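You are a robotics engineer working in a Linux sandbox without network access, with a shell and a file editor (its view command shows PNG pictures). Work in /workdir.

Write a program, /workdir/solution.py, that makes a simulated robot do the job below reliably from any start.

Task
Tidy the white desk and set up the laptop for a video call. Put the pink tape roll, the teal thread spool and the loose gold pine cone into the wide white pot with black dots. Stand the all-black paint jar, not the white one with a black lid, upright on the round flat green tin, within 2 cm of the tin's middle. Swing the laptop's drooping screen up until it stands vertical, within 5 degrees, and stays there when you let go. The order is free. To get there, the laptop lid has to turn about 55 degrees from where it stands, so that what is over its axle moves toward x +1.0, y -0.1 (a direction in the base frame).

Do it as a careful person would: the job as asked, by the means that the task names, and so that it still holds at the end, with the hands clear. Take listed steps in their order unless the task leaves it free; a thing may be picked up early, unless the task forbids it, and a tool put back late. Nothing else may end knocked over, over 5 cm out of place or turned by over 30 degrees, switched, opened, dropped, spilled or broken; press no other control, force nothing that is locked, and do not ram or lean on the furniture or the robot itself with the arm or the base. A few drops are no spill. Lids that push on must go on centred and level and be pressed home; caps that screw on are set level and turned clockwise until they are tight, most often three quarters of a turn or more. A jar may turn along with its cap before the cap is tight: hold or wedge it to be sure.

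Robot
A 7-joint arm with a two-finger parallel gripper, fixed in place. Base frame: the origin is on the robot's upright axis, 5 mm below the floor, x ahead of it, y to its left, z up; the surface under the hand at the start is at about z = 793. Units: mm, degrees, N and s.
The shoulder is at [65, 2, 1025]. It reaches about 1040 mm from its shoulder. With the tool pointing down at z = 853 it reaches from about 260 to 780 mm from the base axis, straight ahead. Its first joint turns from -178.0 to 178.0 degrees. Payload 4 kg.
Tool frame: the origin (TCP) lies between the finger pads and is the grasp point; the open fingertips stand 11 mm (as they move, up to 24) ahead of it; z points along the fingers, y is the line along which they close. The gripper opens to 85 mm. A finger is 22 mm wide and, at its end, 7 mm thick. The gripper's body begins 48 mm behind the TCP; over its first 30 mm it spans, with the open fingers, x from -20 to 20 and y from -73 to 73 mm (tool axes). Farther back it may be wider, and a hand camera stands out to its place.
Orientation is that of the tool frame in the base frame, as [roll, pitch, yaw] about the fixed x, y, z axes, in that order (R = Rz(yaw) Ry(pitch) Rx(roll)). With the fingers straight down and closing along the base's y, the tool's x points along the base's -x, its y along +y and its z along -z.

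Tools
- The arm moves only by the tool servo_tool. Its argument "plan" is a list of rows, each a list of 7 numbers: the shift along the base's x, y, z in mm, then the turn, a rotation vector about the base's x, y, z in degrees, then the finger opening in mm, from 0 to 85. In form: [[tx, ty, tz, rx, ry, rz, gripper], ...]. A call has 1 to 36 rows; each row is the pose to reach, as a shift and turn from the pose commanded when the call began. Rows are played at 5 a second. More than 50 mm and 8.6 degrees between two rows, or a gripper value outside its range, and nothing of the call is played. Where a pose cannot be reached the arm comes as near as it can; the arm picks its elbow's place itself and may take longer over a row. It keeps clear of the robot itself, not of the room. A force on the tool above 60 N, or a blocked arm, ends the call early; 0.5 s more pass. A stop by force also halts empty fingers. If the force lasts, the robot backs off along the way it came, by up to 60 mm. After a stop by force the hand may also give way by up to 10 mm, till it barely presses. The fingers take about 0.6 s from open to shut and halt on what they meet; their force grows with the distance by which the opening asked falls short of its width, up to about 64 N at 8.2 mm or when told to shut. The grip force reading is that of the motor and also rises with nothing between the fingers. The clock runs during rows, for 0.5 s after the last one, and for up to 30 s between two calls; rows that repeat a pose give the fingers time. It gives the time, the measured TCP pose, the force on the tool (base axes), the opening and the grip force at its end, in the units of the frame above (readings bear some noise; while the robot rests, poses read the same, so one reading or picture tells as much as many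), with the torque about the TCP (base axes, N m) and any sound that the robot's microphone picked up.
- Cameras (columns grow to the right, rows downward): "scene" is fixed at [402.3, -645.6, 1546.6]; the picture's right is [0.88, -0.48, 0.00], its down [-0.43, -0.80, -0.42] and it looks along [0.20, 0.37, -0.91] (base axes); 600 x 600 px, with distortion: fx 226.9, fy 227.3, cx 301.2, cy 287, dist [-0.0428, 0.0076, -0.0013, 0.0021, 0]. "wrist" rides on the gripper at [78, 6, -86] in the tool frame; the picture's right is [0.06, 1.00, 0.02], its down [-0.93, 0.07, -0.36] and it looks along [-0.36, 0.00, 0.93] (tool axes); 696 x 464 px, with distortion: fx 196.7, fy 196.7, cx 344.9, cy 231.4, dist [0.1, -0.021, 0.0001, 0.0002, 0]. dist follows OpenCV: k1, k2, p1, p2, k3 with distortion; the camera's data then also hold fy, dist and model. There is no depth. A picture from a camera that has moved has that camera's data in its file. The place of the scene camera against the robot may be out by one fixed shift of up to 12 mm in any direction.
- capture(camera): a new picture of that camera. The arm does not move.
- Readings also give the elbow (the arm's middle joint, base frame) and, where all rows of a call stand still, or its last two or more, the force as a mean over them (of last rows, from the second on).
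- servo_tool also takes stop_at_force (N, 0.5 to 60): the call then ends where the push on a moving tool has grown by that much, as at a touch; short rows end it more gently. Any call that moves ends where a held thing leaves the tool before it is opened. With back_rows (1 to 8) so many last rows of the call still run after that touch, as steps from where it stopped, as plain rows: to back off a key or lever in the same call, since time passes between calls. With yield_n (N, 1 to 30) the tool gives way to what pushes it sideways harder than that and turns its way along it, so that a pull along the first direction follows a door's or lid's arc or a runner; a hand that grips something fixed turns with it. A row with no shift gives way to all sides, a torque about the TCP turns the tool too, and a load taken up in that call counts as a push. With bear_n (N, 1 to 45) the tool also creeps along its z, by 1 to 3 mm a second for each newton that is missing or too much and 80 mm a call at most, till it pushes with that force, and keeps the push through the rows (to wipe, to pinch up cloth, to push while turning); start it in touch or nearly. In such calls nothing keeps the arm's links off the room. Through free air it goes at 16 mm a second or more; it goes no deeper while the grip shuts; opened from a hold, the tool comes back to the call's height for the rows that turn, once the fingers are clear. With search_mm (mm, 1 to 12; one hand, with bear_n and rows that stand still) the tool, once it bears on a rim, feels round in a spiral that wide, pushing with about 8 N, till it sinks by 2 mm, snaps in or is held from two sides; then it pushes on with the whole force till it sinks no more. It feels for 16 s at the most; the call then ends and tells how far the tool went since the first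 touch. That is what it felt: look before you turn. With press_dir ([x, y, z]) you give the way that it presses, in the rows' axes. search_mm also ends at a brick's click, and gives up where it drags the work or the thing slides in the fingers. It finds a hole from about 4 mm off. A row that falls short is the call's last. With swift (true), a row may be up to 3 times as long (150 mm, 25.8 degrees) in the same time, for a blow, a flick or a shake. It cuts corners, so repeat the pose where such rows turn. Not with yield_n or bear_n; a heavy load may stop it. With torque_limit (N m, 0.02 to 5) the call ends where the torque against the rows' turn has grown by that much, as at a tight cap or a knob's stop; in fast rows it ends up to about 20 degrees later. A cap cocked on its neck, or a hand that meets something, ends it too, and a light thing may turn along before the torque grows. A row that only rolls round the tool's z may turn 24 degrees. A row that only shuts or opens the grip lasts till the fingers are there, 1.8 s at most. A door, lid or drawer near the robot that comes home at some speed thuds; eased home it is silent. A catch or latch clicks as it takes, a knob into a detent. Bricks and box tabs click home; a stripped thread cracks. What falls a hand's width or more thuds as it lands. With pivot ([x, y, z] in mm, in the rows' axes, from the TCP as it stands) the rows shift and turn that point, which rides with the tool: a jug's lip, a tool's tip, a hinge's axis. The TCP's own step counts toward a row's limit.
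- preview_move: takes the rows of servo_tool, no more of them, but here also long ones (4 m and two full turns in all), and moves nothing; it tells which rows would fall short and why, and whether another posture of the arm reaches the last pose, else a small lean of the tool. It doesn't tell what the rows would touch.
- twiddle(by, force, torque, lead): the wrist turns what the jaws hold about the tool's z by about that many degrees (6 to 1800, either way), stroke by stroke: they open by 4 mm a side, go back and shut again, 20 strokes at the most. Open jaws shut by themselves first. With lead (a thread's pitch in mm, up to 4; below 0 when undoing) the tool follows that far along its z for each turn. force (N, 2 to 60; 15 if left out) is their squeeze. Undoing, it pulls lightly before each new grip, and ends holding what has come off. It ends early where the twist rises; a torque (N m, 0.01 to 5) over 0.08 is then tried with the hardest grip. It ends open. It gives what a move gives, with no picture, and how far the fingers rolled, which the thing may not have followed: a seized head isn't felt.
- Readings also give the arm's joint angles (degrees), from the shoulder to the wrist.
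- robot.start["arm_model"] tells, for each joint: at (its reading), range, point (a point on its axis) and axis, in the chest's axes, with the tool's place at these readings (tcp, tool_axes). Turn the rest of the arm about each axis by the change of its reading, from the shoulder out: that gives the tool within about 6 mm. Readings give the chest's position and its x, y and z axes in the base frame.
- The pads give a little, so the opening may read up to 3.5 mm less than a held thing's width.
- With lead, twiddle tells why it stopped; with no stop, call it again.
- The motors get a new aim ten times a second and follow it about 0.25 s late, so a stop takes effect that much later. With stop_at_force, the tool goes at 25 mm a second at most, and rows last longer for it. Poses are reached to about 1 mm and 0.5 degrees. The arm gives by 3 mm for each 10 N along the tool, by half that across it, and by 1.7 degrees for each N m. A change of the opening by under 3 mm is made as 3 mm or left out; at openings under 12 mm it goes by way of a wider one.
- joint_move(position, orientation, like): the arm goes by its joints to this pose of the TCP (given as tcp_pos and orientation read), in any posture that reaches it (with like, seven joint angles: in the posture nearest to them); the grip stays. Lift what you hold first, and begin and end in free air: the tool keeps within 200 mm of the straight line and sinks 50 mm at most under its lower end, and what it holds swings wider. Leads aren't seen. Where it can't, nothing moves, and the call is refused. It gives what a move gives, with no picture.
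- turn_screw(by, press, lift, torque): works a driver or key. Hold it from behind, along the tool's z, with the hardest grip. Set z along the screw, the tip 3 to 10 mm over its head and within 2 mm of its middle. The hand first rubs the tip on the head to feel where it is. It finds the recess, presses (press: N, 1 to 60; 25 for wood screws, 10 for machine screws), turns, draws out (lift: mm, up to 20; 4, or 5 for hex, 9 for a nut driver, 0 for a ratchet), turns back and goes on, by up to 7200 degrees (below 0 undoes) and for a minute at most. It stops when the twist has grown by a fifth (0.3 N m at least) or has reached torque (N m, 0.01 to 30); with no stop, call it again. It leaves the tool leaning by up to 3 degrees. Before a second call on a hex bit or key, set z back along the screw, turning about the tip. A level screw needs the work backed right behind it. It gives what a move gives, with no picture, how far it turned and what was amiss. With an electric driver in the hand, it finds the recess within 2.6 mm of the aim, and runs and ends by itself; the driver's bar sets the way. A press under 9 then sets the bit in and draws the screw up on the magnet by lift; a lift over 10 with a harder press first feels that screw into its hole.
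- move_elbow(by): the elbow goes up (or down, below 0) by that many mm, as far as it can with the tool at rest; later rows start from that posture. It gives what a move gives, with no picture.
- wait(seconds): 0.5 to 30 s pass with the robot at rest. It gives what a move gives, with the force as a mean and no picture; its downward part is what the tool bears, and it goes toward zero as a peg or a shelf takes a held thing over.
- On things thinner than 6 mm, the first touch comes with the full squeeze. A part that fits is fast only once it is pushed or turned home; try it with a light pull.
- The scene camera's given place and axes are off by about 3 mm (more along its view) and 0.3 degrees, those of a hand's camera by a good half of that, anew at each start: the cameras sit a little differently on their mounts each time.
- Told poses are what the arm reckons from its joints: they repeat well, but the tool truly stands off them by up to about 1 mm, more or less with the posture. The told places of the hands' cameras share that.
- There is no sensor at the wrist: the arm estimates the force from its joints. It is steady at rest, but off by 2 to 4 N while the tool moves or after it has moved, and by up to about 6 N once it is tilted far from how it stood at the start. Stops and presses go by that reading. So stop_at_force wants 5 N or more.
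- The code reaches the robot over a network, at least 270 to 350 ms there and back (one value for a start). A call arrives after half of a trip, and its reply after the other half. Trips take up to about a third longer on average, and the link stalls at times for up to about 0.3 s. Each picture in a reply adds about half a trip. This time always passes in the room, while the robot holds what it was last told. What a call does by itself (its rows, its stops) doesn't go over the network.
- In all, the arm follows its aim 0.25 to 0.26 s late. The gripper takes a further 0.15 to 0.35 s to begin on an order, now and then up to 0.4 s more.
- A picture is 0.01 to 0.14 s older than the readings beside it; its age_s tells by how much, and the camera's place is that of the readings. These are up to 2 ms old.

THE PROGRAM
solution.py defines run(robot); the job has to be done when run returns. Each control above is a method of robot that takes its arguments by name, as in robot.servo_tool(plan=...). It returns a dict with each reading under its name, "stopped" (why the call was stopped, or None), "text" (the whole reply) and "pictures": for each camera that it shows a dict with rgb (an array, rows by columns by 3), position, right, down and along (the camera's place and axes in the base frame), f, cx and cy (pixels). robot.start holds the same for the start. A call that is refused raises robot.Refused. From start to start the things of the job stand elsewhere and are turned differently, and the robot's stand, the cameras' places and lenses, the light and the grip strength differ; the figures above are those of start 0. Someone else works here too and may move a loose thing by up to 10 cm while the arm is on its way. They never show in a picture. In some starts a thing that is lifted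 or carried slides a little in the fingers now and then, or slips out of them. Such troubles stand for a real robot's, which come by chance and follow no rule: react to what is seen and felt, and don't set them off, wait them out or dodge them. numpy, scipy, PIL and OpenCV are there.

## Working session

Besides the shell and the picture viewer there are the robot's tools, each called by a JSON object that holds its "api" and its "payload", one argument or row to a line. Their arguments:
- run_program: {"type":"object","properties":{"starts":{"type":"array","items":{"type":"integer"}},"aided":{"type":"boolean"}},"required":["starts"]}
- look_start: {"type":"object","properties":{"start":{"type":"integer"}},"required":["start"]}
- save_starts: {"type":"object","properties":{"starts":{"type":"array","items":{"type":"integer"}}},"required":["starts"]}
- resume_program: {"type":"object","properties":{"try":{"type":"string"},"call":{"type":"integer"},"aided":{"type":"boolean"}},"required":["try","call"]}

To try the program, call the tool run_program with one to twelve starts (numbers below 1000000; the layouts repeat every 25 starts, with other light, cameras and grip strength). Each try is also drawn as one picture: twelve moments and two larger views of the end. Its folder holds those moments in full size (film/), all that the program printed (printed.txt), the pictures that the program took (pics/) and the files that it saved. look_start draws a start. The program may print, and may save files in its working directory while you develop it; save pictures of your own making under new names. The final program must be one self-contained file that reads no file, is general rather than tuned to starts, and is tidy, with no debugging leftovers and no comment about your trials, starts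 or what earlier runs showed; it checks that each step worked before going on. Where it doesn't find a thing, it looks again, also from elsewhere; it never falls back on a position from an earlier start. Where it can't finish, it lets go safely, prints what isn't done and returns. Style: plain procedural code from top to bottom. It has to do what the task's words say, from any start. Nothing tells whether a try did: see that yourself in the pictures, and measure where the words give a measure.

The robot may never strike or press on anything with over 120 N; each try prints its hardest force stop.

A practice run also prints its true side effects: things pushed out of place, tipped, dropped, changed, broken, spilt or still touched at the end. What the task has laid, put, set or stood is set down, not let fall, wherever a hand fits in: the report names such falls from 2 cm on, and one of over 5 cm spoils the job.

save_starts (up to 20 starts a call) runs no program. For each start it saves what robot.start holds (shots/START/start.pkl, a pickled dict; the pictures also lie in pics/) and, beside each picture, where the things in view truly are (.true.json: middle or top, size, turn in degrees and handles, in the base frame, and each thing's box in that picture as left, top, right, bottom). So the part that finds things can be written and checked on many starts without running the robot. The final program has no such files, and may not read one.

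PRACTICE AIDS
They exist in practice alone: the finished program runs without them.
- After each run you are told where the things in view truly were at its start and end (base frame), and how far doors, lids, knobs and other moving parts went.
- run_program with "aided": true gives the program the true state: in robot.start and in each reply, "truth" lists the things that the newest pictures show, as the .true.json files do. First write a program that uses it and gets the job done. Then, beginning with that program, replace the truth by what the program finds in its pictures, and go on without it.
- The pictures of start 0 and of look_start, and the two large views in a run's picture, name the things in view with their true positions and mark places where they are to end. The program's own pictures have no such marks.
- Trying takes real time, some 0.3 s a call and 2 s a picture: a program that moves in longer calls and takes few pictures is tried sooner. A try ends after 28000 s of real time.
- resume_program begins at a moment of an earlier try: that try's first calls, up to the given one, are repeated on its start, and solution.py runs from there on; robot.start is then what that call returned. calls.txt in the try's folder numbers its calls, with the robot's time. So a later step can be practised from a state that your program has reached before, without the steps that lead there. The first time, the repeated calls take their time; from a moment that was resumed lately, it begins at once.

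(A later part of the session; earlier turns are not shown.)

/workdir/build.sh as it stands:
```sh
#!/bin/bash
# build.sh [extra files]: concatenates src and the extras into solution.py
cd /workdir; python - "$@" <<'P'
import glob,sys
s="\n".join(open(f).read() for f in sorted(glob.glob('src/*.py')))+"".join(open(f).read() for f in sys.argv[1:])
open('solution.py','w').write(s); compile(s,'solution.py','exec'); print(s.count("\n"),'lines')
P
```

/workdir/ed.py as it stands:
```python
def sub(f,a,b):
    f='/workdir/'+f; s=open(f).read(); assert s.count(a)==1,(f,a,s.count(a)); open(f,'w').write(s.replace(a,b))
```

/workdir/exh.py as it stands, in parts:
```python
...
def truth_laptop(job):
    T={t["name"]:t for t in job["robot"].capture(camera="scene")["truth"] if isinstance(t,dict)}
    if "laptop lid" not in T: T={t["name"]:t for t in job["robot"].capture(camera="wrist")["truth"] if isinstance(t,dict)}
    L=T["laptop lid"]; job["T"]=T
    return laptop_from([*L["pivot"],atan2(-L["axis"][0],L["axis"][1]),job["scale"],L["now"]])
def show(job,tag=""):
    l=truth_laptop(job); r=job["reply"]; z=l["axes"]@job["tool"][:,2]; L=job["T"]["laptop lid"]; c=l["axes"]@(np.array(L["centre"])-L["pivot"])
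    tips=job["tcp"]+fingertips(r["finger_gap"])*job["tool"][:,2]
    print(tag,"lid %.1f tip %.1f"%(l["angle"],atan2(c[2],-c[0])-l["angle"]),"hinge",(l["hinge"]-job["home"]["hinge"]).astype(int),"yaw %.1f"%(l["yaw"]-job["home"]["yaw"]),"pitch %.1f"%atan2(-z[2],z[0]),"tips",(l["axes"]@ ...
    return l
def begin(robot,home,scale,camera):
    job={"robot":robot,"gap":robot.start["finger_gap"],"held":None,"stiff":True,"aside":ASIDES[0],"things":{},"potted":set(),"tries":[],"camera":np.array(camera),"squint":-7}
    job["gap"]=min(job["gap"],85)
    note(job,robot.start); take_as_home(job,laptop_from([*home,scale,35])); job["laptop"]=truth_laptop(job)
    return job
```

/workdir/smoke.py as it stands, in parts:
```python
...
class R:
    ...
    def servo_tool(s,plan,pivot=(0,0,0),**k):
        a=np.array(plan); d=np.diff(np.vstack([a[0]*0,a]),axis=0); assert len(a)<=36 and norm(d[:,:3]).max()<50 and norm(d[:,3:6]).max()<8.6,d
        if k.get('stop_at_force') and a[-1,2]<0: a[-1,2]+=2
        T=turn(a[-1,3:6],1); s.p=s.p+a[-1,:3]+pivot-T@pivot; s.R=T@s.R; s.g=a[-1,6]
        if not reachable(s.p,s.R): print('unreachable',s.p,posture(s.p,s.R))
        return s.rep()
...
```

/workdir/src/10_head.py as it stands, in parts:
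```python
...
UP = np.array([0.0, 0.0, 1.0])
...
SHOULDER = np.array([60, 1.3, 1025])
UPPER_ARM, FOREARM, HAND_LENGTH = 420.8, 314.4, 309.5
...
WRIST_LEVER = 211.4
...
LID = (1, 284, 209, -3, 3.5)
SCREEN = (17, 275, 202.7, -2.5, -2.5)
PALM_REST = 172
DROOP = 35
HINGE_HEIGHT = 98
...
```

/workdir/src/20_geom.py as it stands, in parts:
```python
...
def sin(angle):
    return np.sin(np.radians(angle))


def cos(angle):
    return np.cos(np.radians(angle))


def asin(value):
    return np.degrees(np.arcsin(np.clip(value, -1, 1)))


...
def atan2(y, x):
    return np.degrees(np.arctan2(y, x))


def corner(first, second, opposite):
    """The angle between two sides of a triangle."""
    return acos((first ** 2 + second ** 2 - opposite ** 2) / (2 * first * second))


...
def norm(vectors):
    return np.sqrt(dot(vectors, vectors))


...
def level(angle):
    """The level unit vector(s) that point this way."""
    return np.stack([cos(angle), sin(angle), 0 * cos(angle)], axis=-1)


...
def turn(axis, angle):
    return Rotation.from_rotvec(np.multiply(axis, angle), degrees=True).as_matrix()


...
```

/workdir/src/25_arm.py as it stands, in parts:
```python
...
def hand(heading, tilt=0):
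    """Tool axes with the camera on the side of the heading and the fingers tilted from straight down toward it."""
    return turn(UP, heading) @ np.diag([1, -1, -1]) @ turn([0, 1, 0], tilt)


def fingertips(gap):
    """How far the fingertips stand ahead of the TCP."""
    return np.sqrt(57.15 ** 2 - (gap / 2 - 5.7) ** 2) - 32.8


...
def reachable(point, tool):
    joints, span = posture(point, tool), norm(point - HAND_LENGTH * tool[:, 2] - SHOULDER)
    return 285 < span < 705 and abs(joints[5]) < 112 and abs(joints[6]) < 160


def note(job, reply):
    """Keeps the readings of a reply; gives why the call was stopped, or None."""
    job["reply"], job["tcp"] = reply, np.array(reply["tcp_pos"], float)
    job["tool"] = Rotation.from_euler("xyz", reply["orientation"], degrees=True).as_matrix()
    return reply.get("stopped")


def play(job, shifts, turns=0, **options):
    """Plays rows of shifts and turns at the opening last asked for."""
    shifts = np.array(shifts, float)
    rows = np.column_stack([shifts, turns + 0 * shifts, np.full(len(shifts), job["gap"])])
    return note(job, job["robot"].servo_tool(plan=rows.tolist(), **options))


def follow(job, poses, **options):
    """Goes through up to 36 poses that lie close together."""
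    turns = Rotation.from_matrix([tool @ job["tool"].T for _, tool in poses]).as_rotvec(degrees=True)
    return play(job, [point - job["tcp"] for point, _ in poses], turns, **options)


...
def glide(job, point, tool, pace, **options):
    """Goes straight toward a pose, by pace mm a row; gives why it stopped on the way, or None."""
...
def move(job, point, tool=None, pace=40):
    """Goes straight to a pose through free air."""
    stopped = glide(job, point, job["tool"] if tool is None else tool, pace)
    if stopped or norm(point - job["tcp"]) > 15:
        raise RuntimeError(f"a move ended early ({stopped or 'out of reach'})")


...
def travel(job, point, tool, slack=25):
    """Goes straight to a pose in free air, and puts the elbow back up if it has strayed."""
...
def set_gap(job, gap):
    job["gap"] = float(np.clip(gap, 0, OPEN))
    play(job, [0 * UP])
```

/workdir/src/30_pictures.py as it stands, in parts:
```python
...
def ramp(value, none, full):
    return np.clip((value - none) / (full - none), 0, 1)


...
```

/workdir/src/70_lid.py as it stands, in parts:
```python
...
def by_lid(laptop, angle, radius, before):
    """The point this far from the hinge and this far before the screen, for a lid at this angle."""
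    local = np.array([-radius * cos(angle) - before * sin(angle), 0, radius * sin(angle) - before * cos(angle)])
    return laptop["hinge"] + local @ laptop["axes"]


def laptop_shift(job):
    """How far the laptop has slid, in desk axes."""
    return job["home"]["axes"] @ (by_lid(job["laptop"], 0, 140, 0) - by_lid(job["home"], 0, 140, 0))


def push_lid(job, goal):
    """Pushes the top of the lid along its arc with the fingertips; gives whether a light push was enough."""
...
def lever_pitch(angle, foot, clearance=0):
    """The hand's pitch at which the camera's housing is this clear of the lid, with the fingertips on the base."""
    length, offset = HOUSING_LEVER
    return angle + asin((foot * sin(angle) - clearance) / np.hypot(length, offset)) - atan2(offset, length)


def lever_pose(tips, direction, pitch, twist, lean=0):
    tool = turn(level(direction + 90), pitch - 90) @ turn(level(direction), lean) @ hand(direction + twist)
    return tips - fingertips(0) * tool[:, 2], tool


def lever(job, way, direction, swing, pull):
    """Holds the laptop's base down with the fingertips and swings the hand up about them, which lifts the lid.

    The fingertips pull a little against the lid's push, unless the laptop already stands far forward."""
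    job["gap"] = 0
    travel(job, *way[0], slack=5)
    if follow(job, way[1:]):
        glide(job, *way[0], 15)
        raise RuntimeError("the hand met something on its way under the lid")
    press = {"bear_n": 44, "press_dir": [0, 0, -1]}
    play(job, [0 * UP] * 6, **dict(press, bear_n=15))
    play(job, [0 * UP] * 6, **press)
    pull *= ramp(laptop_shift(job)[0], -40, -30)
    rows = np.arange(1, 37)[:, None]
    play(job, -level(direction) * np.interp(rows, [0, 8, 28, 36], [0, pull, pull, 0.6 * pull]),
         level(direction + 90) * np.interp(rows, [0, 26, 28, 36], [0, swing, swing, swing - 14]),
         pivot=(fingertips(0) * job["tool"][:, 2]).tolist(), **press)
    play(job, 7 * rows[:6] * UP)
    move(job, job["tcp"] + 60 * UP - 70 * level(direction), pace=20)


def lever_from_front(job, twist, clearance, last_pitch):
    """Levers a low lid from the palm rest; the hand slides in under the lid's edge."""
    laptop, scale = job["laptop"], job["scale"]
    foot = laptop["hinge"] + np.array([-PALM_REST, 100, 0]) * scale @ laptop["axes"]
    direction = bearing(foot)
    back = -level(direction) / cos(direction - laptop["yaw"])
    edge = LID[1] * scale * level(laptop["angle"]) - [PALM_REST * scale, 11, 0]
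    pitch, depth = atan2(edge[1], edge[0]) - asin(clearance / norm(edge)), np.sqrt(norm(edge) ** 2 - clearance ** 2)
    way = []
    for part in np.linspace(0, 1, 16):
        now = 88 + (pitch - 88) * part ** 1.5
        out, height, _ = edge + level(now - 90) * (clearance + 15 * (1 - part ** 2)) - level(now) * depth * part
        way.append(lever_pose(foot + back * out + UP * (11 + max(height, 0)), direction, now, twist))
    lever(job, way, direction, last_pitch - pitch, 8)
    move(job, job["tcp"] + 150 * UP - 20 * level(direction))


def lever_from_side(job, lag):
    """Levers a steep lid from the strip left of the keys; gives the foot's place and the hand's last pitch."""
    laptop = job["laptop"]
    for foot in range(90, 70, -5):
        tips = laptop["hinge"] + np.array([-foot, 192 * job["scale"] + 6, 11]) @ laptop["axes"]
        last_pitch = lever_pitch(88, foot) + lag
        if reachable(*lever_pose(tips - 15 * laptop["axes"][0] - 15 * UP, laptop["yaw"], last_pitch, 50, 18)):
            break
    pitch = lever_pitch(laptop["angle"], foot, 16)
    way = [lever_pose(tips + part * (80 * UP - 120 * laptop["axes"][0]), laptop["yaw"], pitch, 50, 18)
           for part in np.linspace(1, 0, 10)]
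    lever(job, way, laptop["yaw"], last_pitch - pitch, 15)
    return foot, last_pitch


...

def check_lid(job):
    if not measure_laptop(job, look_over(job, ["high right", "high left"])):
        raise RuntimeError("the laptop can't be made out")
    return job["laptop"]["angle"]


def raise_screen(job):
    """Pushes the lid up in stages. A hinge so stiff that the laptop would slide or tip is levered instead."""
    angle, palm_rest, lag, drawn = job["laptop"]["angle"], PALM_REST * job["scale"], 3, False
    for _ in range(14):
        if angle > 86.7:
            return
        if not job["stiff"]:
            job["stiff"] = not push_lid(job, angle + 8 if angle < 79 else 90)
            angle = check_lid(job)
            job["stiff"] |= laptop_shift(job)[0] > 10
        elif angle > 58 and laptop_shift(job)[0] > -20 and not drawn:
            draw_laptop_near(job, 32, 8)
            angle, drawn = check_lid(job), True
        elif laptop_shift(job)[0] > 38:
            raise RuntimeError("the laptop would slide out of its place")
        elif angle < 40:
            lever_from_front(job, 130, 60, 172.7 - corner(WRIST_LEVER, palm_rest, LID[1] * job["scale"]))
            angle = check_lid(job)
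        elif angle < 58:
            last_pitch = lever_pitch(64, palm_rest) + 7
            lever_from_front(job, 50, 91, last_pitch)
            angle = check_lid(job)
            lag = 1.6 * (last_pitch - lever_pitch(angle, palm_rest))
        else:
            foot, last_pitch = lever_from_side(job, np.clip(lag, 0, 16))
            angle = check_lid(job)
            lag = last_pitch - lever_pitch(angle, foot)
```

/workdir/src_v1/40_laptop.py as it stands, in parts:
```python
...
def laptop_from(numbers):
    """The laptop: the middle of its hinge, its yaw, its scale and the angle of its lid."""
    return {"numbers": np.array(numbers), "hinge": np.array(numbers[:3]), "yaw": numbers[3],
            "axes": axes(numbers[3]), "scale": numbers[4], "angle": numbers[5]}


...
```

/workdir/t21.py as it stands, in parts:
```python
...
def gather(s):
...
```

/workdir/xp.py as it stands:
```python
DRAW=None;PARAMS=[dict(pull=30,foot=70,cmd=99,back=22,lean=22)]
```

```bash
cd /workdir && cat > x7.py <<'E'

CORNER=np.array([66.0,49.8,-158.0])
def jack_pose(laptop,spot,gap,angle,foot,clear=0,lag=0,twist=50,inset=12):
    tip=np.array([0,gap/2+3.5,fingertips(gap)]); v=hand(twist)@(CORNER-tip)
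    lean=atan2(v[1],v[2])+asin(inset/np.hypot(v[1],v[2])); v=turn([1,0,0],lean)@v
    pitch=angle+asin((foot*sin(angle)-clear)/np.hypot(v[0],v[2]))-atan2(v[0],v[2])+lag
    tool=lever_pose(spot,laptop["yaw"],pitch,twist,lean)[1]
    return spot-tool@tip,tool,pitch,lean,np.hypot(v[0],v[2])
def showj(job,tag):
    l=show(job,tag); g=job["reply"]["finger_gap"]
    print("    finger",(l["axes"]@(job["tcp"]+job["tool"]@[0,g/2+3.5,fingertips(g)]-l["hinge"])).round(),job["reply"]["grip_force"]); return l
def stroke(job,foot=65,pull=12,aim=89,lag=4,y=198,n=24,gaps=(76,14)):
    laptop=job["laptop"]=truth_laptop(job); d=laptop["yaw"]; a=laptop["angle"]
    tips = laptop["hinge"] + np.array([-foot, y, 9]) @ laptop["axes"]
    P,R,*info=jack_pose(laptop,tips,gaps[0],a,foot,12); print(np.round(info),np.round(jack_pose(laptop,tips,gaps[1],aim,foot)[2:]))
    way = [(P + part * (80 * UP - 120 * laptop["axes"][0]), R) for part in np.linspace(1, 0, 10)]
    job["gap"]=gaps[0]; travel(job,*way[0],slack=5); follow(job,way[1:])
    press={"bear_n":44,"press_dir":[0,0,-1]}
    play(job,[0*UP]*6,**dict(press,bear_n=15)); showj(job,"touch")
    if play(job,[0*UP]*6,**press): showj(job,"pressed"); return {"angle":99}
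    showj(job,"pressed")
    rows=[]
    for k in range(1,n+7):
        s=min(k/6,1); p=max(k-6,0)/n; gap=gaps[0]+(gaps[1]-gaps[0])*(0.6*p+0.4*p*p)
        Q,T=jack_pose(laptop,tips-s*pull*level(d),gap,a+(aim-a)*p,foot,12*(1-s),lag*s)[:2]
        rows.append([*(Q-P),*Rotation.from_matrix(T@R.T).as_rotvec(degrees=True),gap])
    st=note(job,job["robot"].servo_tool(plan=np.array(rows).tolist(),**press)); job["gap"]=gaps[1]
    showj(job,"end"); print(np.round(job["reply"]["joint angles"]), job["reply"].get("sound"))
    rows=np.arange(1,7)[:,None]
    play(job,rows*(7*UP-3*level(d))); move(job,job["tcp"]+60*UP-70*level(d),pace=20)
    return show(job,"after")
def run(robot):
    job=begin(robot,HOME,SCALE,[75.2,.6,-86.3])
    for p in PARAMS:
        if stroke(job,**p)["angle"]>88: break
E
echo "HOME=[822,-195,900,-4.7];SCALE=1.01;PARAMS=[dict()]" > xp.py; ./build.sh exh.py x7.py xp.py
```

```text
1183 lines
```

{"api": "resume_program", "payload": {
  "try": "040_start254",
  "call": 79,
  "aided": true
}}

```text
start 254: the program ran to its end; ended at 229 s after 14 calls; force stops 1, the hardest at 64 N; side effects: none; picture: runs/049_start254/film.png
truly, at the start (base frame, mm): paper tape roll middle [435.0, 172.0, 810.0], turned 179.0 degrees; polka dot pot middle [535.0, -656.0, 869.0], turned -95.0 degrees; thread spool middle [509.0, 210.0, 832.0], turned -107.0 degrees; pine cone middle [508.0, 125.0, 836.0], turned -110.0 degrees; chalk paint pot middle [443.0, 311.0, 842.0], turned 139.0 degrees; wax tin middle [616.0, 279.0, 827.0], turned -83.0 degrees; laptop lid middle [705.0, -185.0, 982.0], turned to 35.0 degrees (shut 0.0, open 125.0); note slip middle [469.0, -42.0, 803.0], its own corners [[428.0, 25.0, 803.0], [425.0, -107.0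, 803.0], [510.0, -108.0, 803.0], [512.0, 24.0, 803.0]], 100% lying open; note slip middle [467.0, -190.0, 803.0], its own corners [[421.0, -126.0, 803.0], [428.0, -258.0, 803.0], [513.0, -254.0, 803.0], [505.0, -122.0, 803.0]], 100% lying open; laptop middle [679.0, -183.0, 886.0], turned -95.0 degrees; chalk paint pot middle [725.0, 188.0, 842.0], turned -91.0 degrees
truly, at the end (base frame, mm): paper tape roll middle [435.0, 172.0, 810.0], turned 179.0 degrees; polka dot pot middle [535.0, -656.0, 869.0], turned -95.0 degrees; thread spool middle [509.0, 210.0, 832.0], turned -107.0 degrees; pine cone middle [508.0, 125.0, 836.0], turned -110.0 degrees; chalk paint pot middle [443.0, 311.0, 842.0], turned 139.0 degrees; wax tin middle [616.0, 279.0, 827.0], turned -83.0 degrees; laptop lid middle [784.0, -188.0, 1043.0], turned to 85.6 degrees (shut 0.0, open 125.0); chalk paint pot middle [725.0, 188.0, 842.0], turned -91.0 degrees; bead jar middle [848.0, 85.0, 876.0], turned -112.0 degrees; laptop middle [652.0, -174.0, 886.0], turned -96.0 degrees; laptop riser middle [657.0, -177.0, 839.0], turned -95.0 degrees; note slip middle [469.0, -42.0, 803.0], its own corners [[428.0, 25.0, 803.0], [425.0, -107.0, 803.0], [510.0, -108.0, 803.0], [512.0, 24.0, 803.0]], 100% lying open; arm lamp middle [841.0, 159.0, 1082.0], turned -91.0 degrees; pine cone topiary middle [795.0, 320.0, 936.0], turned -77.0 degrees; note slip middle [467.0, -190.0, 803.0], its own corners [[421.0, -126.0, 803.0], [428.0, -258.0, 803.0], [513.0, -254.0, 803.0], [505.0, -122.0, 803.0]], 100% lying open; arm lamp plug middle [1038.0, 35.0, 940.0], turned -91.0 degrees
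truly, parts that move: laptop lid turns from 0 (shut) to 125 (open) degrees: 35 at the start, 35 to 85.6 on the way, 85.6 at the end; arm lamp switch turns from -9 (shut) to 9 (open) degrees: -9 at the start, -9 to -9 on the way, -9 at the end
[ 85.  19. 184.] [ 87.  12. 197.]
touch lid 83.5 tip 0.1 hinge [-24   2   0] yaw -2.8 pitch 83.0 tips [-92 220   1] F [ 5 -3 12] M [-0.8 -0.1  0.1] 78.1 
    finger [-59. 194.  -3.] 6.5
pressed lid 83.6 tip 0.0 hinge [-29   9   0] yaw -1.0 pitch 81.6 tips [-76 215 -25] F [ 6 -3 22] M [-0.7 -0.   0. ] 77.2 
    finger [-44. 188. -28.] 0.3
end lid 85.6 tip -0.0 hinge [-26   9   0] yaw -1.6 pitch 82.9 tips [-73 211 -27] F [-2  2  2] M [-0.3  0.1 -0.2] 54.3 row 21: the force on the tool passed its limit at
    finger [-50. 191. -28.] 1.3
[ -3.  53.   2.  53. -15.  67.  51.] None
after lid 85.6 tip -0.1 hinge [-27   5   0] yaw -1.6 pitch 83.0 tips [-153  216   52] F [ 0 -1  1] M [-0.1  0.1 -0.1] 30.8
```

```bash
cd /workdir && echo "DRAW=None;PARAMS=[dict(pull=32,foot=85,cmd=97,back=22,lean=12,n=30,ramp_=20)]" > xp.py; ./build.sh exh.py x4.py xp.py
```

```text
1172 lines
```

{"api": "resume_program", "payload": {
  "try": "042_start254",
  "call": 102,
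  "aided": true
}}

```text
start 254: the program ran to its end; ended at 271 s after 12 calls; force stops 3, the hardest at 81 N; side effects: none; picture: runs/050_start254/film.png
truly, at the start (base frame, mm): paper tape roll middle [435.0, 172.0, 810.0], turned 179.0 degrees; polka dot pot middle [535.0, -656.0, 869.0], turned -95.0 degrees; thread spool middle [509.0, 210.0, 832.0], turned -107.0 degrees; pine cone middle [508.0, 125.0, 836.0], turned -110.0 degrees; chalk paint pot middle [443.0, 311.0, 842.0], turned 139.0 degrees; wax tin middle [616.0, 279.0, 827.0], turned -83.0 degrees; laptop lid middle [705.0, -185.0, 982.0], turned to 35.0 degrees (shut 0.0, open 125.0); note slip middle [469.0, -42.0, 803.0], its own corners [[428.0, 25.0, 803.0], [425.0, -107.0, 803.0], [510.0, -108.0, 803.0], [512.0, 24.0, 803.0]], 100% lying open; note slip middle [467.0, -190.0, 803.0], its own corners [[421.0, -126.0, 803.0], [428.0, -258.0, 803.0], [513.0, -254.0, 803.0], [505.0, -122.0, 803.0]], 100% lying open; laptop middle [679.0, -183.0, 886.0], turned -95.0 degrees; chalk paint pot middle [725.0, 188.0, 842.0], turned -91.0 degrees
truly, at the end (base frame, mm): paper tape roll middle [435.0, 172.0, 810.0], turned 179.0 degrees; polka dot pot middle [535.0, -656.0, 869.0], turned -95.0 degrees; thread spool middle [509.0, 210.0, 832.0], turned -107.0 degrees; pine cone middle [508.0, 125.0, 836.0], turned -110.0 degrees; chalk paint pot middle [443.0, 311.0, 842.0], turned 139.0 degrees; wax tin middle [616.0, 279.0, 827.0], turned -83.0 degrees; laptop lid middle [789.0, -190.0, 1043.0], turned to 87.0 degrees (shut 0.0, open 125.0); laptop middle [654.0, -174.0, 886.0], turned -97.0 degrees; laptop riser middle [657.0, -177.0, 839.0], turned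 -95.0 degrees; chalk paint pot middle [725.0, 188.0, 842.0], turned -91.0 degrees; bead jar middle [848.0, 85.0, 876.0], turned -112.0 degrees; note slip middle [469.0, -42.0, 803.0], its own corners [[428.0, 25.0, 803.0], [425.0, -107.0, 803.0], [510.0, -108.0, 803.0], [512.0, 24.0, 803.0]], 100% lying open; note slip middle [467.0, -190.0, 803.0], its own corners [[421.0, -126.0, 803.0], [428.0, -258.0, 803.0], [513.0, -254.0, 803.0], [505.0, -122.0, 803.0]], 100% lying open; arm lamp middle [841.0, 159.0, 1082.0], turned -91.0 degrees; pine cone topiary middle [795.0, 320.0, 936.0], turned -77.0 degrees; laptop power key middle [523.0, -345.0, 897.0], slid to -0.0 (shut 0.0, open 3.0)
truly, parts that move: laptop lid turns from 0 (shut) to 125 (open) degrees: 35 at the start, 35 to 87 on the way, 87 at the end; laptop power key slides from 0 (shut) to 3 (open) mm: -0 at the start, -0 to -0 on the way, -0 at the end; arm lamp switch turns from -9 (shut) to 9 (open) degrees: -9 at the start, -9 to -9 on the way, -9 at the end
span 760
pressed lid 85.5 tip 0.1 hinge [-26   4   0] yaw -1.6 pitch 81.1 tips [-84 198  -1] F [-13  -3  44] M [-0.4  0.5  0.1] 0.0 
cmd 109 lid 87.0 tip -0.2 hinge [-25   4   0] yaw -2.2 pitch 93.3 tips [-102  197   -2] F [1 0 4] M [-0.2 -0.2  0.1] 0.0 row 26: the force on the tool passed its limit at
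[ -5.  58.  -1.  36. -11.  89.  48.] None stopped in row 26: the force on the tool passed its limit at 68 N (the readings are from after the stop); the commanded pose is now the measured one
after lid 87.0 tip -0.2 hinge [-25   4   0] yaw -2.2 pitch 94.0 tips [-191  196   98] F [ 1  1 -3] M [-0.   0.3  0. ] 0.0
```

```bash
cd /workdir && python - <<'E'
s=open('src/70_lid.py').read()
a=s.index('def lever(job'); b=s.index('def lever_from_front')
s=s[:a]+'''def lever(job, way, direction, swing, pull):
    """Holds the laptop's base down with the fingertips and swings the hand up about them, which lifts the lid.

    The fingertips pull against the lid's push, unless the laptop already stands far forward."""
    job["gap"] = 0
    travel(job, *way[0], slack=5)
    if follow(job, way[1:]):
        glide(job, *way[0], 15)
        raise RuntimeError("the hand met something on its way under the lid")
    for force in (15, 44):
        play(job, [0 * UP] * 6, bear_n=force, press_dir=[0, 0, -1])
    back, axle, rows = -level(direction), level(direction + 90), np.arange(1, 31)[:, None]
    pulls = back * pull * ramp(laptop_shift(job)[0], -40, -30) * ramp(rows, 0, 16)
    for shifts, turns in ((pulls, swing * rows / 30), (0 * pulls[:8], -14 * rows[:8] / 8)):
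        play(job, shifts, axle * turns, pivot=(fingertips(0) * job["tool"][:, 2]).tolist(),
             bear_n=45, press_dir=(back * sin(22) - UP * cos(22)).tolist())
    play(job, 7 * rows[:6] * UP)
    move(job, job["tcp"] + 60 * UP + 70 * back, pace=20)


'''+s[b:]
a=s.index('def lever_from_side'); b=s.index('def check_lid')
s=s[:a]+'''def side_pose(job, pitch, back=0, rise=0):
    """The hand's pose with the fingertips over the strip left of the keys."""
    laptop = job["laptop"]
    tips = laptop["hinge"] + np.array([-SIDE_FOOT - back, 192 * job["scale"] + 6, 11 + rise]) @ laptop["axes"]
    return lever_pose(tips, laptop["yaw"], pitch, 50, 12)


def lever_from_side(job, last_pitch, pull):
    """Levers a steep lid from beside the keys."""
    pitch = lever_pitch(job["laptop"]["angle"], SIDE_FOOT, 16)
    way = [side_pose(job, pitch, 120 * part, 80 * part) for part in np.linspace(1, 0, 10)]
    lever(job, way, job["laptop"]["yaw"], last_pitch - pitch, pull)


def draw_laptop_near(job, distance):
    """Pinches the lid's edge and draws the laptop square, this far nearer than it first stood."""
    laptop, home = job["laptop"], job["home"]
    radius, angle = LID[1] * job["scale"] - 14, laptop["angle"]
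    tool = hand(laptop["yaw"], 90 - angle) @ turn(UP, -90)
    job["gap"] = 50
    travel(job, by_lid(laptop, angle, radius + 80, 0), tool, slack=5)
    move(job, by_lid(laptop, angle, radius, 0), tool, pace=15)
    set_gap(job, 2)
    square = turn(UP, home["yaw"] - laptop["yaw"]) @ tool
    glide(job, by_lid(home, angle, radius, 0) - distance * home["axes"][0], square, 6)
    set_gap(job, 50)
    move(job, job["tcp"] - 70 * job["tool"][:, 2], pace=20)


'''+s[b:]
a=s.index('def raise_screen')
s=s[:a]+'''def raise_screen(job):
    """Pushes the lid up in stages. A hinge so stiff that the laptop would slide or tip is levered instead.

    The stiffer the hinge, the more the levering hand lags behind its aim; each stroke allows for the last lag."""
    angle, palm_rest, lag, drawn = job["laptop"]["angle"], PALM_REST * job["scale"], 8, False
    for _ in range(14):
        slid = laptop_shift(job)[0]
        if angle > (86.7 if lag < 15 else 86):
            return
        if not job["stiff"]:
            job["stiff"] = not push_lid(job, angle + 8 if angle < 79 else 90)
            angle = check_lid(job)
            job["stiff"] |= laptop_shift(job)[0] > 10
        elif 58 < angle < 72 and not drawn and (slid > 6 or not reachable(*side_pose(job, 92, -10))):
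            draw_laptop_near(job, 31)
            angle, drawn = check_lid(job), True
        elif slid > 34:
            raise RuntimeError("the laptop would slide out of its place")
        elif angle < 40:
            lever_from_front(job, 130, 60, 172.7 - corner(WRIST_LEVER, palm_rest, LID[1] * job["scale"]))
            angle = check_lid(job)
        elif angle < 58:
            lever_from_front(job, 50, 91, lever_pitch(64, palm_rest) + 7)
            angle = check_lid(job)
        else:
            last_pitch = lever_pitch(88.5, SIDE_FOOT) + lag
            lever_from_side(job, last_pitch, np.interp(lag, [8, 15], [15, 32]))
            angle = check_lid(job)
            lag = min(last_pitch - lever_pitch(angle, SIDE_FOOT), 19)
'''
open('src/70_lid.py','w').write(s)
from ed import sub
sub('src/10_head.py','PALM_REST = 172\n','PALM_REST, SIDE_FOOT = 172, 85\n')
E
./build.sh dbg.py; python - <<'E'
from lib import *
exec(open('t21.py').read().split("for s in range(25)")[0])
o=[]
for s in range(25):
    L=[t for t in gather(s) if t['name']=='laptop lid'][0]; h=np.array(L['pivot'],float); sc=norm(h-L['centre'])/142.5
    job={'scale':sc,'laptop':laptop_from([*h,atan2(-L["axis"][0],L["axis"][1]),sc,64])}
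    P,R=side_pose(job,92,-10); o.append((s,int(norm(P-HAND_LENGTH*R[:,2]-SHOULDER)),int(reachable(P,R))))
print(o)
E
```

```text
1188 lines
[(0, 679, 1), (1, 632, 1), (2, 666, 1), (3, 685, 1), (4, 742, 0), (5, 761, 0), (6, 688, 1), (7, 676, 1), (8, 739, 0), (9, 720, 0), (10, 645, 1), (11, 670, 1), (12, 664, 1), (13, 675, 1), (14, 712, 0), (15, 709, 0), (16, 711, 0), (17, 711, 0), (18, 686, 1), (19, 687, 1), (20, 614, 1), (21, 696, 1), (22, 688, 1), (23, 652, 1), (24, 711, 0)]
```

{"api": "run_program", "payload": {
  "starts": [254,251,271,260,305,308]
}}

```text
start 254: the program ran to its end; ended at 708 s after 271 calls; force stops 4, the hardest at 70 N; side effects: none; picture: runs/051_start254/film.png
truly, at the start (base frame, mm): paper tape roll middle [435.0, 172.0, 810.0], turned 179.0 degrees; polka dot pot middle [535.0, -656.0, 869.0], turned -95.0 degrees; thread spool middle [509.0, 210.0, 832.0], turned -107.0 degrees; pine cone middle [508.0, 125.0, 836.0], turned -110.0 degrees; chalk paint pot middle [443.0, 311.0, 842.0], turned 139.0 degrees; wax tin middle [616.0, 279.0, 827.0], turned -83.0 degrees; laptop lid middle [705.0, -185.0, 982.0], turned to 35.0 degrees (shut 0.0, open 125.0); note slip middle [469.0, -42.0, 803.0], its own corners [[428.0, 25.0, 803.0], [425.0, -107.0, 803.0], [510.0, -108.0, 803.0], [512.0, 24.0, 803.0]], 100% lying open; note slip middle [467.0, -190.0, 803.0], its own corners [[421.0, -126.0, 803.0], [428.0, -258.0, 803.0], [513.0, -254.0, 803.0], [505.0, -122.0, 803.0]], 100% lying open; laptop middle [679.0, -183.0, 886.0], turned -95.0 degrees; chalk paint pot middle [725.0, 188.0, 842.0], turned -91.0 degrees
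truly, at the end (base frame, mm): paper tape roll middle [557.0, -688.0, 817.0], turned 87.0 degrees; polka dot pot middle [535.0, -655.0, 869.0], turned -95.0 degrees; thread spool middle [491.0, -662.0, 823.0], turned 8.0 degrees; pine cone middle [537.0, -625.0, 827.0], turned -131.0 degrees; chalk paint pot middle [615.0, 281.0, 891.0], turned -82.0 degrees; wax tin middle [616.0, 279.0, 827.0], turned -83.0 degrees; laptop lid middle [781.0, -187.0, 1043.0], turned to 86.7 degrees (shut 0.0, open 125.0); note slip middle [469.0, -42.0, 803.0], its own corners [[428.0, 25.0, 803.0], [425.0, -107.0, 803.0], [510.0, -108.0, 803.0], [512.0, 24.0, 803.0]], 100% lying open; laptop middle [645.0, -175.0, 886.0], turned -95.0 degrees; note slip middle [467.0, -190.0, 803.0], its own corners [[421.0, -126.0, 803.0], [428.0, -258.0, 803.0], [513.0, -254.0, 803.0], [505.0, -122.0, 803.0]], 100% lying open; laptop riser middle [675.0, -180.0, 839.0], turned -95.0 degrees; chalk paint pot middle [725.0, 188.0, 842.0], turned -91.0 degrees
truly, parts that move: laptop lid turns from 0 (shut) to 125 (open) degrees: 35 at the start, 34.9 to 86.7 on the way, 86.7 at the end; laptop power key slides from 0 (shut) to 3 (open) mm: -0 at the start, -0 to -0 on the way, -0 at the end; arm lamp switch turns from -9 (shut) to 9 (open) degrees: -9 at the start, -9 to -9 on the way, -9 at the end
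STOP 32 lever<lever_from_front stopped in row 30: the arm was blocked (hand on something outside); th
STOP 47 lever<lever_from_front stopped in row 30: the arm was blocked (hand on something outside); th
STOP 74 lever<lever_from_side stopped in row 30: the arm was blocked (hand on something outside); th
STOP 75 lever<lever_from_side stopped in row 8: the arm was blocked (hand on something outside); the
STOP 89 lever<lever_from_side stopped in row 25: the force on the tool passed its limit at 62 N (the
STOP 90 lever<lever_from_side stopped in row 8: the arm was blocked (hand on something outside); the
STOP 103 lever<lever_from_side stopped in row 22: the force on the tool passed its limit at 63 N (the
STOP 104 lever<lever_from_side stopped in row 8: the arm was blocked (hand on something outside); the
STOP 117 lever<lever_from_side stopped in row 24: the force on the tool passed its limit at 70 N (the
STOP 118 lever<lever_from_side stopped in row 8: the arm was blocked (hand on something outside); the
STOP 131 lever<lever_from_side stopped in row 24: the force on the tool passed its limit at 70 N (the
STOP 132 lever<lever_from_side stopped in row 8: the arm was blocked (hand on something outside); the
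All done.
p 35.4 [4,-1];F 41.4 [7,-1];F 62.2 [7,-1];D 62.2 [-32,1];S 82.4 [-29,3];S 83.3 [-33,2];S 84.5 [-32,3];S 85.4 [-31,4];S 86.8 [-33,5] ['screen', 'tape', 'spool', 'cone', 'jar']

start 251: the program ran to its end; ended at 797 s after 241 calls; force stops 1, the hardest at 72 N; side effects: none; picture: runs/051_start251/film.png
truly, at the start (base frame, mm): paper tape roll middle [437.0, 144.0, 731.0], turned 108.0 degrees; polka dot pot middle [413.0, -590.0, 783.0], turned -161.0 degrees; thread spool middle [384.0, 134.0, 750.0], turned 83.0 degrees; pine cone middle [495.0, 59.0, 754.0], turned -92.0 degrees; chalk paint pot middle [405.0, 250.0, 759.0], turned -93.0 degrees; wax tin middle [563.0, 240.0, 745.0], turned -91.0 degrees; laptop lid middle [615.0, -198.0, 887.0], turned to 35.0 degrees (shut 0.0, open 125.0)
truly, at the end (base frame, mm): paper tape roll middle [449.0, -584.0, 736.0], turned 42.0 degrees; polka dot pot middle [414.0, -591.0, 783.0], turned -161.0 degrees; thread spool middle [404.0, -557.0, 743.0], turned 96.0 degrees; pine cone middle [403.0, -594.0, 760.0], turned -179.0 degrees; chalk paint pot middle [558.0, 243.0, 803.0], turned 34.0 degrees; wax tin middle [563.0, 239.0, 745.0], turned -91.0 degrees; laptop lid middle [695.0, -210.0, 942.0], turned to 86.9 degrees (shut 0.0, open 125.0); note slip middle [410.0, -56.0, 724.0], its own corners [[377.0, 6.0, 724.0], [368.0, -113.0, 724.0], [444.0, -118.0, 724.0], [453.0, 0.0, 724.0]], 100% lying open; note slip middle [400.0, -189.0, 724.0], its own corners [[362.0, -130.0, 724.0], [362.0, -249.0, 724.0], [438.0, -249.0, 724.0], [439.0, -130.0, 724.0]], 100% lying open; laptop middle [573.0, -194.0, 800.0], turned -98.0 degrees; laptop riser middle [589.0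, -194.0, 758.0], turned -98.0 degrees; chalk paint pot middle [652.0, 136.0, 759.0], turned -94.0 degrees; laptop power key middle [453.0, -346.0, 810.0], slid to -0.0 (shut 0.0, open 3.0)
truly, parts that move: laptop lid turns from 0 (shut) to 125 (open) degrees: 35 at the start, 34.9 to 86.9 on the way, 86.9 at the end; left under-shelf basket slides from 0 (shut) to 152 (open) mm: 0 at the start, 0 to 0 on the way, 0 at the end; laptop power key slides from 0 (shut) to 3 (open) mm: -0 at the start, -0 to -0 on the way, -0 at the end; arm lamp switch turns from -9 (shut) to 9 (open) degrees: -9 at the start, -9 to -9 on the way, -9 at the end
STOP 34 lever<lever_from_front stopped in row 2: the force on the tool passed its limit at 72 N (the 
STOP 78 lever<lever_from_side stopped in row 30: the arm was blocked (hand on something outside); th
STOP 93 lever<lever_from_side stopped in row 30: the arm was blocked (hand on something outside); th
All done.
p 35.2 [1,1];F 48.2 [8,3];F 63.6 [8,3];D 63.4 [-24,2];S 85.8 [-24,2];S 87.1 [-24,2] ['screen', 'tape', 'spool', 'cone', 'jar']

start 271: the program ran to its end; ended at 597 s after 202 calls; force stops 0; side effects: none; picture: runs/051_start271/film.png
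truly, at the start (base frame, mm): paper tape roll middle [406.0, 51.0, 778.0], turned 8.0 degrees; polka dot pot middle [559.0, -669.0, 835.0], turned -80.0 degrees; thread spool middle [392.0, 134.0, 799.0], turned -121.0 degrees; pine cone middle [471.0, 106.0, 803.0], turned -65.0 degrees; chalk paint pot middle [388.0, 221.0, 809.0], turned -112.0 degrees; wax tin middle [529.0, 263.0, 794.0], turned -34.0 degrees; laptop lid middle [670.0, -207.0, 948.0], turned to 35.0 degrees (shut 0.0, open 125.0); note slip middle [432.0, -77.0, 771.0], its own corners [[388.0, -14.0, 770.0], [393.0, -144.0, 770.0], [476.0, -141.0, 771.0], [471.0, -11.0, 770.0]], 100% lying open
truly, at the end (base frame, mm): paper tape roll middle [561.0, -674.0, 784.0], turned -122.0 degrees; polka dot pot middle [559.0, -669.0, 835.0], turned -80.0 degrees; thread spool middle [525.0, -689.0, 790.0], turned 31.0 degrees; pine cone middle [558.0, -654.0, 825.0], turned -161.0 degrees; chalk paint pot middle [531.0, 262.0, 857.0], turned 28.0 degrees; wax tin middle [529.0, 263.0, 794.0], turned -34.0 degrees; laptop lid middle [791.0, -209.0, 1008.0], turned to 91.0 degrees (shut 0.0, open 125.0); note slip middle [432.0, -77.0, 771.0], its own corners [[388.0, -14.0, 770.0], [393.0, -144.0, 770.0], [476.0, -141.0, 771.0], [471.0, -11.0, 770.0]], 100% lying open; note slip middle [437.0, -223.0, 771.0], its own corners [[389.0, -163.0, 770.0], [402.0, -292.0, 770.0], [485.0, -283.0, 771.0], [471.0, -154.0, 771.0]], 100% lying open; laptop middle [648.0, -207.0, 854.0], turned -91.0 degrees; laptop riser middle [645.0, -207.0, 807.0], turned -91.0 degrees; chalk paint pot middle [671.0, 159.0, 809.0], turned -88.0 degrees
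truly, parts that move: laptop lid turns from 0 (shut) to 125 (open) degrees: 35 at the start, 35 to 91 on the way, 91 at the end; laptop power key slides from 0 (shut) to 3 (open) mm: -0 at the start, -0 to -0 on the way, -0 at the end; arm lamp switch turns from -9 (shut) to 9 (open) degrees: -9 at the start, -9 to -9 on the way, -9 at the end
STOP 41 lever<lever_from_front stopped in row 30: the arm was blocked; the commanded pose is now the 
STOP 57 lever<lever_from_side stopped in row 30: the arm was blocked (hand on something outside); th
STOP 58 lever<lever_from_side stopped in row 8: the arm was blocked (hand on something outside); the
All done.
p 42.7 [1,0];p 48.8 [11,-1];F 64.2 [5,-1];S 91.3 [2,-2] ['screen', 'tape', 'spool', 'cone', 'jar']

start 260: the program ran to its end; ended at 655 s after 209 calls; force stops 0; side effects: none; picture: runs/051_start260/film.png
truly, at the start (base frame, mm): paper tape roll middle [437.0, 41.0, 700.0], turned -141.0 degrees; polka dot pot middle [398.0, -616.0, 751.0], turned -170.0 degrees; thread spool middle [531.0, 31.0, 719.0], turned 122.0 degrees; pine cone middle [464.0, 132.0, 723.0], turned -101.0 degrees; chalk paint pot middle [442.0, 225.0, 728.0], turned -36.0 degrees; wax tin middle [548.0, 180.0, 714.0], turned -103.0 degrees; laptop lid middle [626.0, -232.0, 852.0], turned to 35.0 degrees (shut 0.0, open 125.0); laptop middle [604.0, -228.0, 768.0], turned -100.0 degrees; laptop riser middle [602.0, -227.0, 726.0], turned -100.0 degrees; note slip middle [433.0, -87.0, 693.0], its own corners [[402.0, -25.0, 693.0], [389.0, -140.0, 693.0], [463.0, -149.0, 693.0], [476.0, -33.0, 693.0]], 100% lying open; note slip middle [418.0, -216.0, 693.0], its own corners [[383.0, -156.0, 693.0],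 [379.0, -272.0, 693.0], [453.0, -276.0, 693.0], [458.0, -159.0, 694.0]], 100% lying open; laptop power key middle [479.0, -370.0, 777.0], slid to -0.0 (shut 0.0, open 3.0); acrylic paint bottle middle [805.0, -149.0, 1178.0], turned -128.0 degrees; acrylic paint bottle middle [805.0, -189.0, 1178.0], turned -89.0 degrees; acrylic paint bottle middle [813.0, -110.0, 1178.0], turned -129.0 degrees; acrylic paint bottle middle [796.0, -234.0, 1178.0], turned -113.0 degrees
truly, at the end (base frame, mm): paper tape roll middle [413.0, -628.0, 705.0], turned 102.0 degrees; polka dot pot middle [398.0, -617.0, 751.0], turned -170.0 degrees; thread spool middle [412.0, -644.0, 725.0], turned -21.0 degrees; pine cone middle [387.0, -587.0, 736.0], turned 44.0 degrees; chalk paint pot middle [549.0, 180.0, 771.0], turned 84.0 degrees; wax tin middle [548.0, 180.0, 714.0], turned -103.0 degrees; laptop lid middle [727.0, -245.0, 906.0], turned to 89.5 degrees (shut 0.0, open 125.0); note slip middle [433.0, -87.0, 693.0], its own corners [[402.0, -25.0, 693.0], [389.0, -140.0, 693.0], [463.0, -149.0, 693.0], [476.0, -33.0, 693.0]], 100% lying open; note slip middle [418.0, -216.0, 693.0], its own corners [[383.0, -156.0, 693.0], [379.0, -272.0, 693.0], [453.0, -276.0, 693.0], [458.0, -159.0, 694.0]], 100% lying open; laptop middle [602.0, -228.0, 768.0], turned -98.0 degrees; laptop riser middle [600.0, -227.0, 726.0], turned -98.0 degrees; chalk paint pot middle [676.0, 92.0, 728.0], turned -96.0 degrees
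truly, parts that move: laptop lid turns from 0 (shut) to 125 (open) degrees: 35 at the start, 35 to 89.5 on the way, 89.5 at the end; laptop power key slides from 0 (shut) to 3 (open) mm: -0 at the start, -0 to -0 on the way, -0 at the end; left under-shelf basket slides from 0 (shut) to 149 (open) mm: 0 at the start, 0 to 0 on the way, 0 at the end; arm lamp switch turns from -9 (shut) to 9 (open) degrees: -9 at the start, -9 to -9 on the way, -9 at the end
STOP 33 lever<lever_from_front stopped in row 30: the arm was blocked (hand on something outside); th
STOP 48 lever<lever_from_front stopped in row 30: the arm was blocked (hand on something outside); th
STOP 64 lever<lever_from_side stopped in row 30: the arm was blocked (forearm on something outside);
All done.
p 35.9 [4,0];F 53.2 [4,1];F 63.9 [4,0];S 89.8 [-1,-2] ['screen', 'tape', 'spool', 'cone', 'jar']

start 305: the program ran to its end; ended at 735 s after 263 calls; force stops 0; side effects: none; picture: runs/051_start305/film.png
truly, at the start (base frame, mm): paper tape roll middle [620.0, 110.0, 814.0], turned 5.0 degrees; polka dot pot middle [587.0, -611.0, 873.0], turned 164.0 degrees; thread spool middle [440.0, 202.0, 836.0], turned 146.0 degrees; pine cone middle [519.0, 187.0, 841.0], turned 34.0 degrees; chalk paint pot middle [430.0, 281.0, 846.0], turned 97.0 degrees; wax tin middle [597.0, 316.0, 831.0], turned -69.0 degrees; laptop lid middle [733.0, -153.0, 992.0], turned to 35.0 degrees (shut 0.0, open 125.0); note slip middle [482.0, -28.0, 807.0], its own corners [[435.0, 36.0, 807.0], [444.0, -98.0, 807.0], [529.0, -92.0, 807.0], [520.0, 41.0, 807.0]], 100% lying open; note slip middle [492.0, -178.0, 807.0], its own corners [[441.0, -117.0, 807.0], [459.0, -250.0, 807.0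], [544.0, -238.0, 807.0], [525.0, -106.0, 807.0]], 100% lying open
truly, at the end (base frame, mm): polka dot pot middle [587.0, -611.0, 873.0], turned 164.0 degrees; pine cone middle [617.0, -641.0, 880.0], turned -33.0 degrees; chalk paint pot middle [601.0, 312.0, 896.0], turned -133.0 degrees; wax tin middle [597.0, 315.0, 831.0], turned -69.0 degrees; laptop lid middle [834.0, -153.0, 1046.0], turned to 70.6 degrees (shut 0.0, open 125.0); note slip middle [482.0, -28.0, 807.0], its own corners [[435.0, 36.0, 807.0], [444.0, -98.0, 807.0], [529.0, -92.0, 807.0], [520.0, 41.0, 807.0]], 100% lying open; note slip middle [492.0, -178.0, 807.0], its own corners [[441.0, -117.0, 807.0], [459.0, -250.0, 807.0], [544.0, -238.0, 807.0], [525.0, -106.0, 807.0]], 100% lying open; laptop middle [737.0, -154.0, 895.0], turned -90.0 degrees; laptop riser middle [732.0, -154.0, 846.0], turned -90.0 degrees; laptop power key middle [626.0, -341.0, 906.0], slid to -0.0 (shut 0.0, open 3.0); note slip middle [502.0, -327.0, 807.0], its own corners [[447.0, -271.0, 807.0], [474.0, -401.0, 807.0], [558.0, -384.0, 807.0], [530.0, -253.0, 807.0]], 100% lying open
truly, parts that move: laptop lid turns from 0 (shut) to 125 (open) degrees: 35 at the start, 35 to 70.6 on the way, 70.6 at the end; laptop power key slides from 0 (shut) to 3 (open) mm: -0 at the start, -0 to -0 on the way, -0 at the end; arm lamp switch turns from -9 (shut) to 9 (open) degrees: -9 at the start, -9 to -9 on the way, -9 at the end
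Trouble with the screen: a move ended early (out of reach)
Trouble with the screen: a move ended early (out of reach)
Trouble with the screen: a move ended early (out of reach)
Not done: screen, jar
p 43.1 [1,-1];p 51.6 [2,-1];p 59.6 [4,-1];p 67.2 [7,-1];p 70.8 [29,-1] ['screen', 'screen', 'screen', 'tape', 'spool', 'cone', 'jar']

start 308: the program ran to its end; ended at 790 s after 278 calls; force stops 0; side effects: none; picture: runs/051_start308/film.png
truly, at the start (base frame, mm): paper tape roll middle [497.0, 123.0, 795.0], turned 0.0 degrees; polka dot pot middle [583.0, -581.0, 854.0], turned -76.0 degrees; thread spool middle [431.0, 213.0, 817.0], turned 113.0 degrees; pine cone middle [570.0, 208.0, 821.0], turned 75.0 degrees; chalk paint pot middle [440.0, 368.0, 827.0], turned -116.0 degrees; wax tin middle [593.0, 353.0, 812.0], turned -85.0 degrees; laptop lid middle [717.0, -111.0, 968.0], turned to 35.0 degrees (shut 0.0, open 125.0); laptop power key middle [579.0, -295.0, 883.0], slid to -0.0 (shut 0.0, open 3.0); note slip middle [479.0, -134.0, 788.0], its own corners [[429.0, -74.0, 788.0], [446.0, -205.0, 788.0], [529.0, -194.0, 788.0], [512.0, -63.0, 788.0]], 100% lying open; note slip middle [488.0, -282.0, 788.0], its own corners [[433.0, -225.0, 788.0], [459.0, -355.0, 788.0], [542.0, -338.0, 788.0], [516.0, -208.0, 788.0]], 100% lying open; laptop middle [691.0, -111.0, 872.0], turned -91.0 degrees; laptop riser middle [687.0, -111.0, 825.0], turned -91.0 degrees; paper tape roll middle [303.0, -419.0, 848.0], turned -87.0 degrees; note slip middle [470.0, 14.0, 788.0], its own corners [[424.0, 77.0, 788.0], [432.0, -55.0, 788.0], [516.0, -50.0, 788.0], [509.0, 82.0, 788.0]], 100% lying open; computer mouse middle [494.0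, -429.0, 805.0], turned -67.0 degrees; bead jar middle [613.0, -424.0, 840.0], turned -106.0 degrees
truly, at the end (base frame, mm): polka dot pot middle [583.0, -582.0, 854.0], turned -76.0 degrees; chalk paint pot middle [595.0, 352.0, 876.0], turned -6.0 degrees; wax tin middle [593.0, 353.0, 812.0], turned -85.0 degrees; laptop lid middle [835.0, -113.0, 1029.0], turned to 89.8 degrees (shut 0.0, open 125.0); note slip middle [470.0, 14.0, 788.0], its own corners [[424.0, 77.0, 788.0], [432.0, -55.0, 788.0], [516.0, -50.0, 788.0], [509.0, 82.0, 788.0]], 100% lying open; note slip middle [479.0, -134.0, 788.0], its own corners [[429.0, -74.0, 788.0], [446.0, -205.0, 788.0], [529.0, -194.0, 788.0], [512.0, -63.0, 788.0]], 100% lying open; laptop middle [692.0, -111.0, 872.0], turned -91.0 degrees; laptop riser middle [687.0, -111.0, 825.0], turned -91.0 degrees; chalk paint pot middle [708.0, 261.0, 827.0], turned -87.0 degrees
truly, parts that move: laptop lid turns from 0 (shut) to 125 (open) degrees: 35 at the start, 35 to 89.8 on the way, 89.8 at the end; laptop power key slides from 0 (shut) to 3 (open) mm: -0 at the start, -0 to -0 on the way, -0 at the end; arm lamp switch turns from -9 (shut) to 9 (open) degrees: -9 at the start, -9 to -9 on the way, -9 at the end
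Trouble with the cone: it isn't in the fingers
STOP 231 move<pick_up<put_in_pot stopped in row 2: the held thing left the tool; the commanded pose is 
Trouble with the cone: a move ended early (stopped in row 2: the held thing left the tool; the commanded pose is now the measured one)
All done.
p 42.9 [0,1];p 50.0 [1,1];p 57.6 [0,1];p 65.3 [-1,0];p 72.1 [0,1];p 79.2 [0,1];p 89.6 [0,1] ['screen', 'tape', 'spool', 'cone', 'jar', 'cone', 'cone']
```

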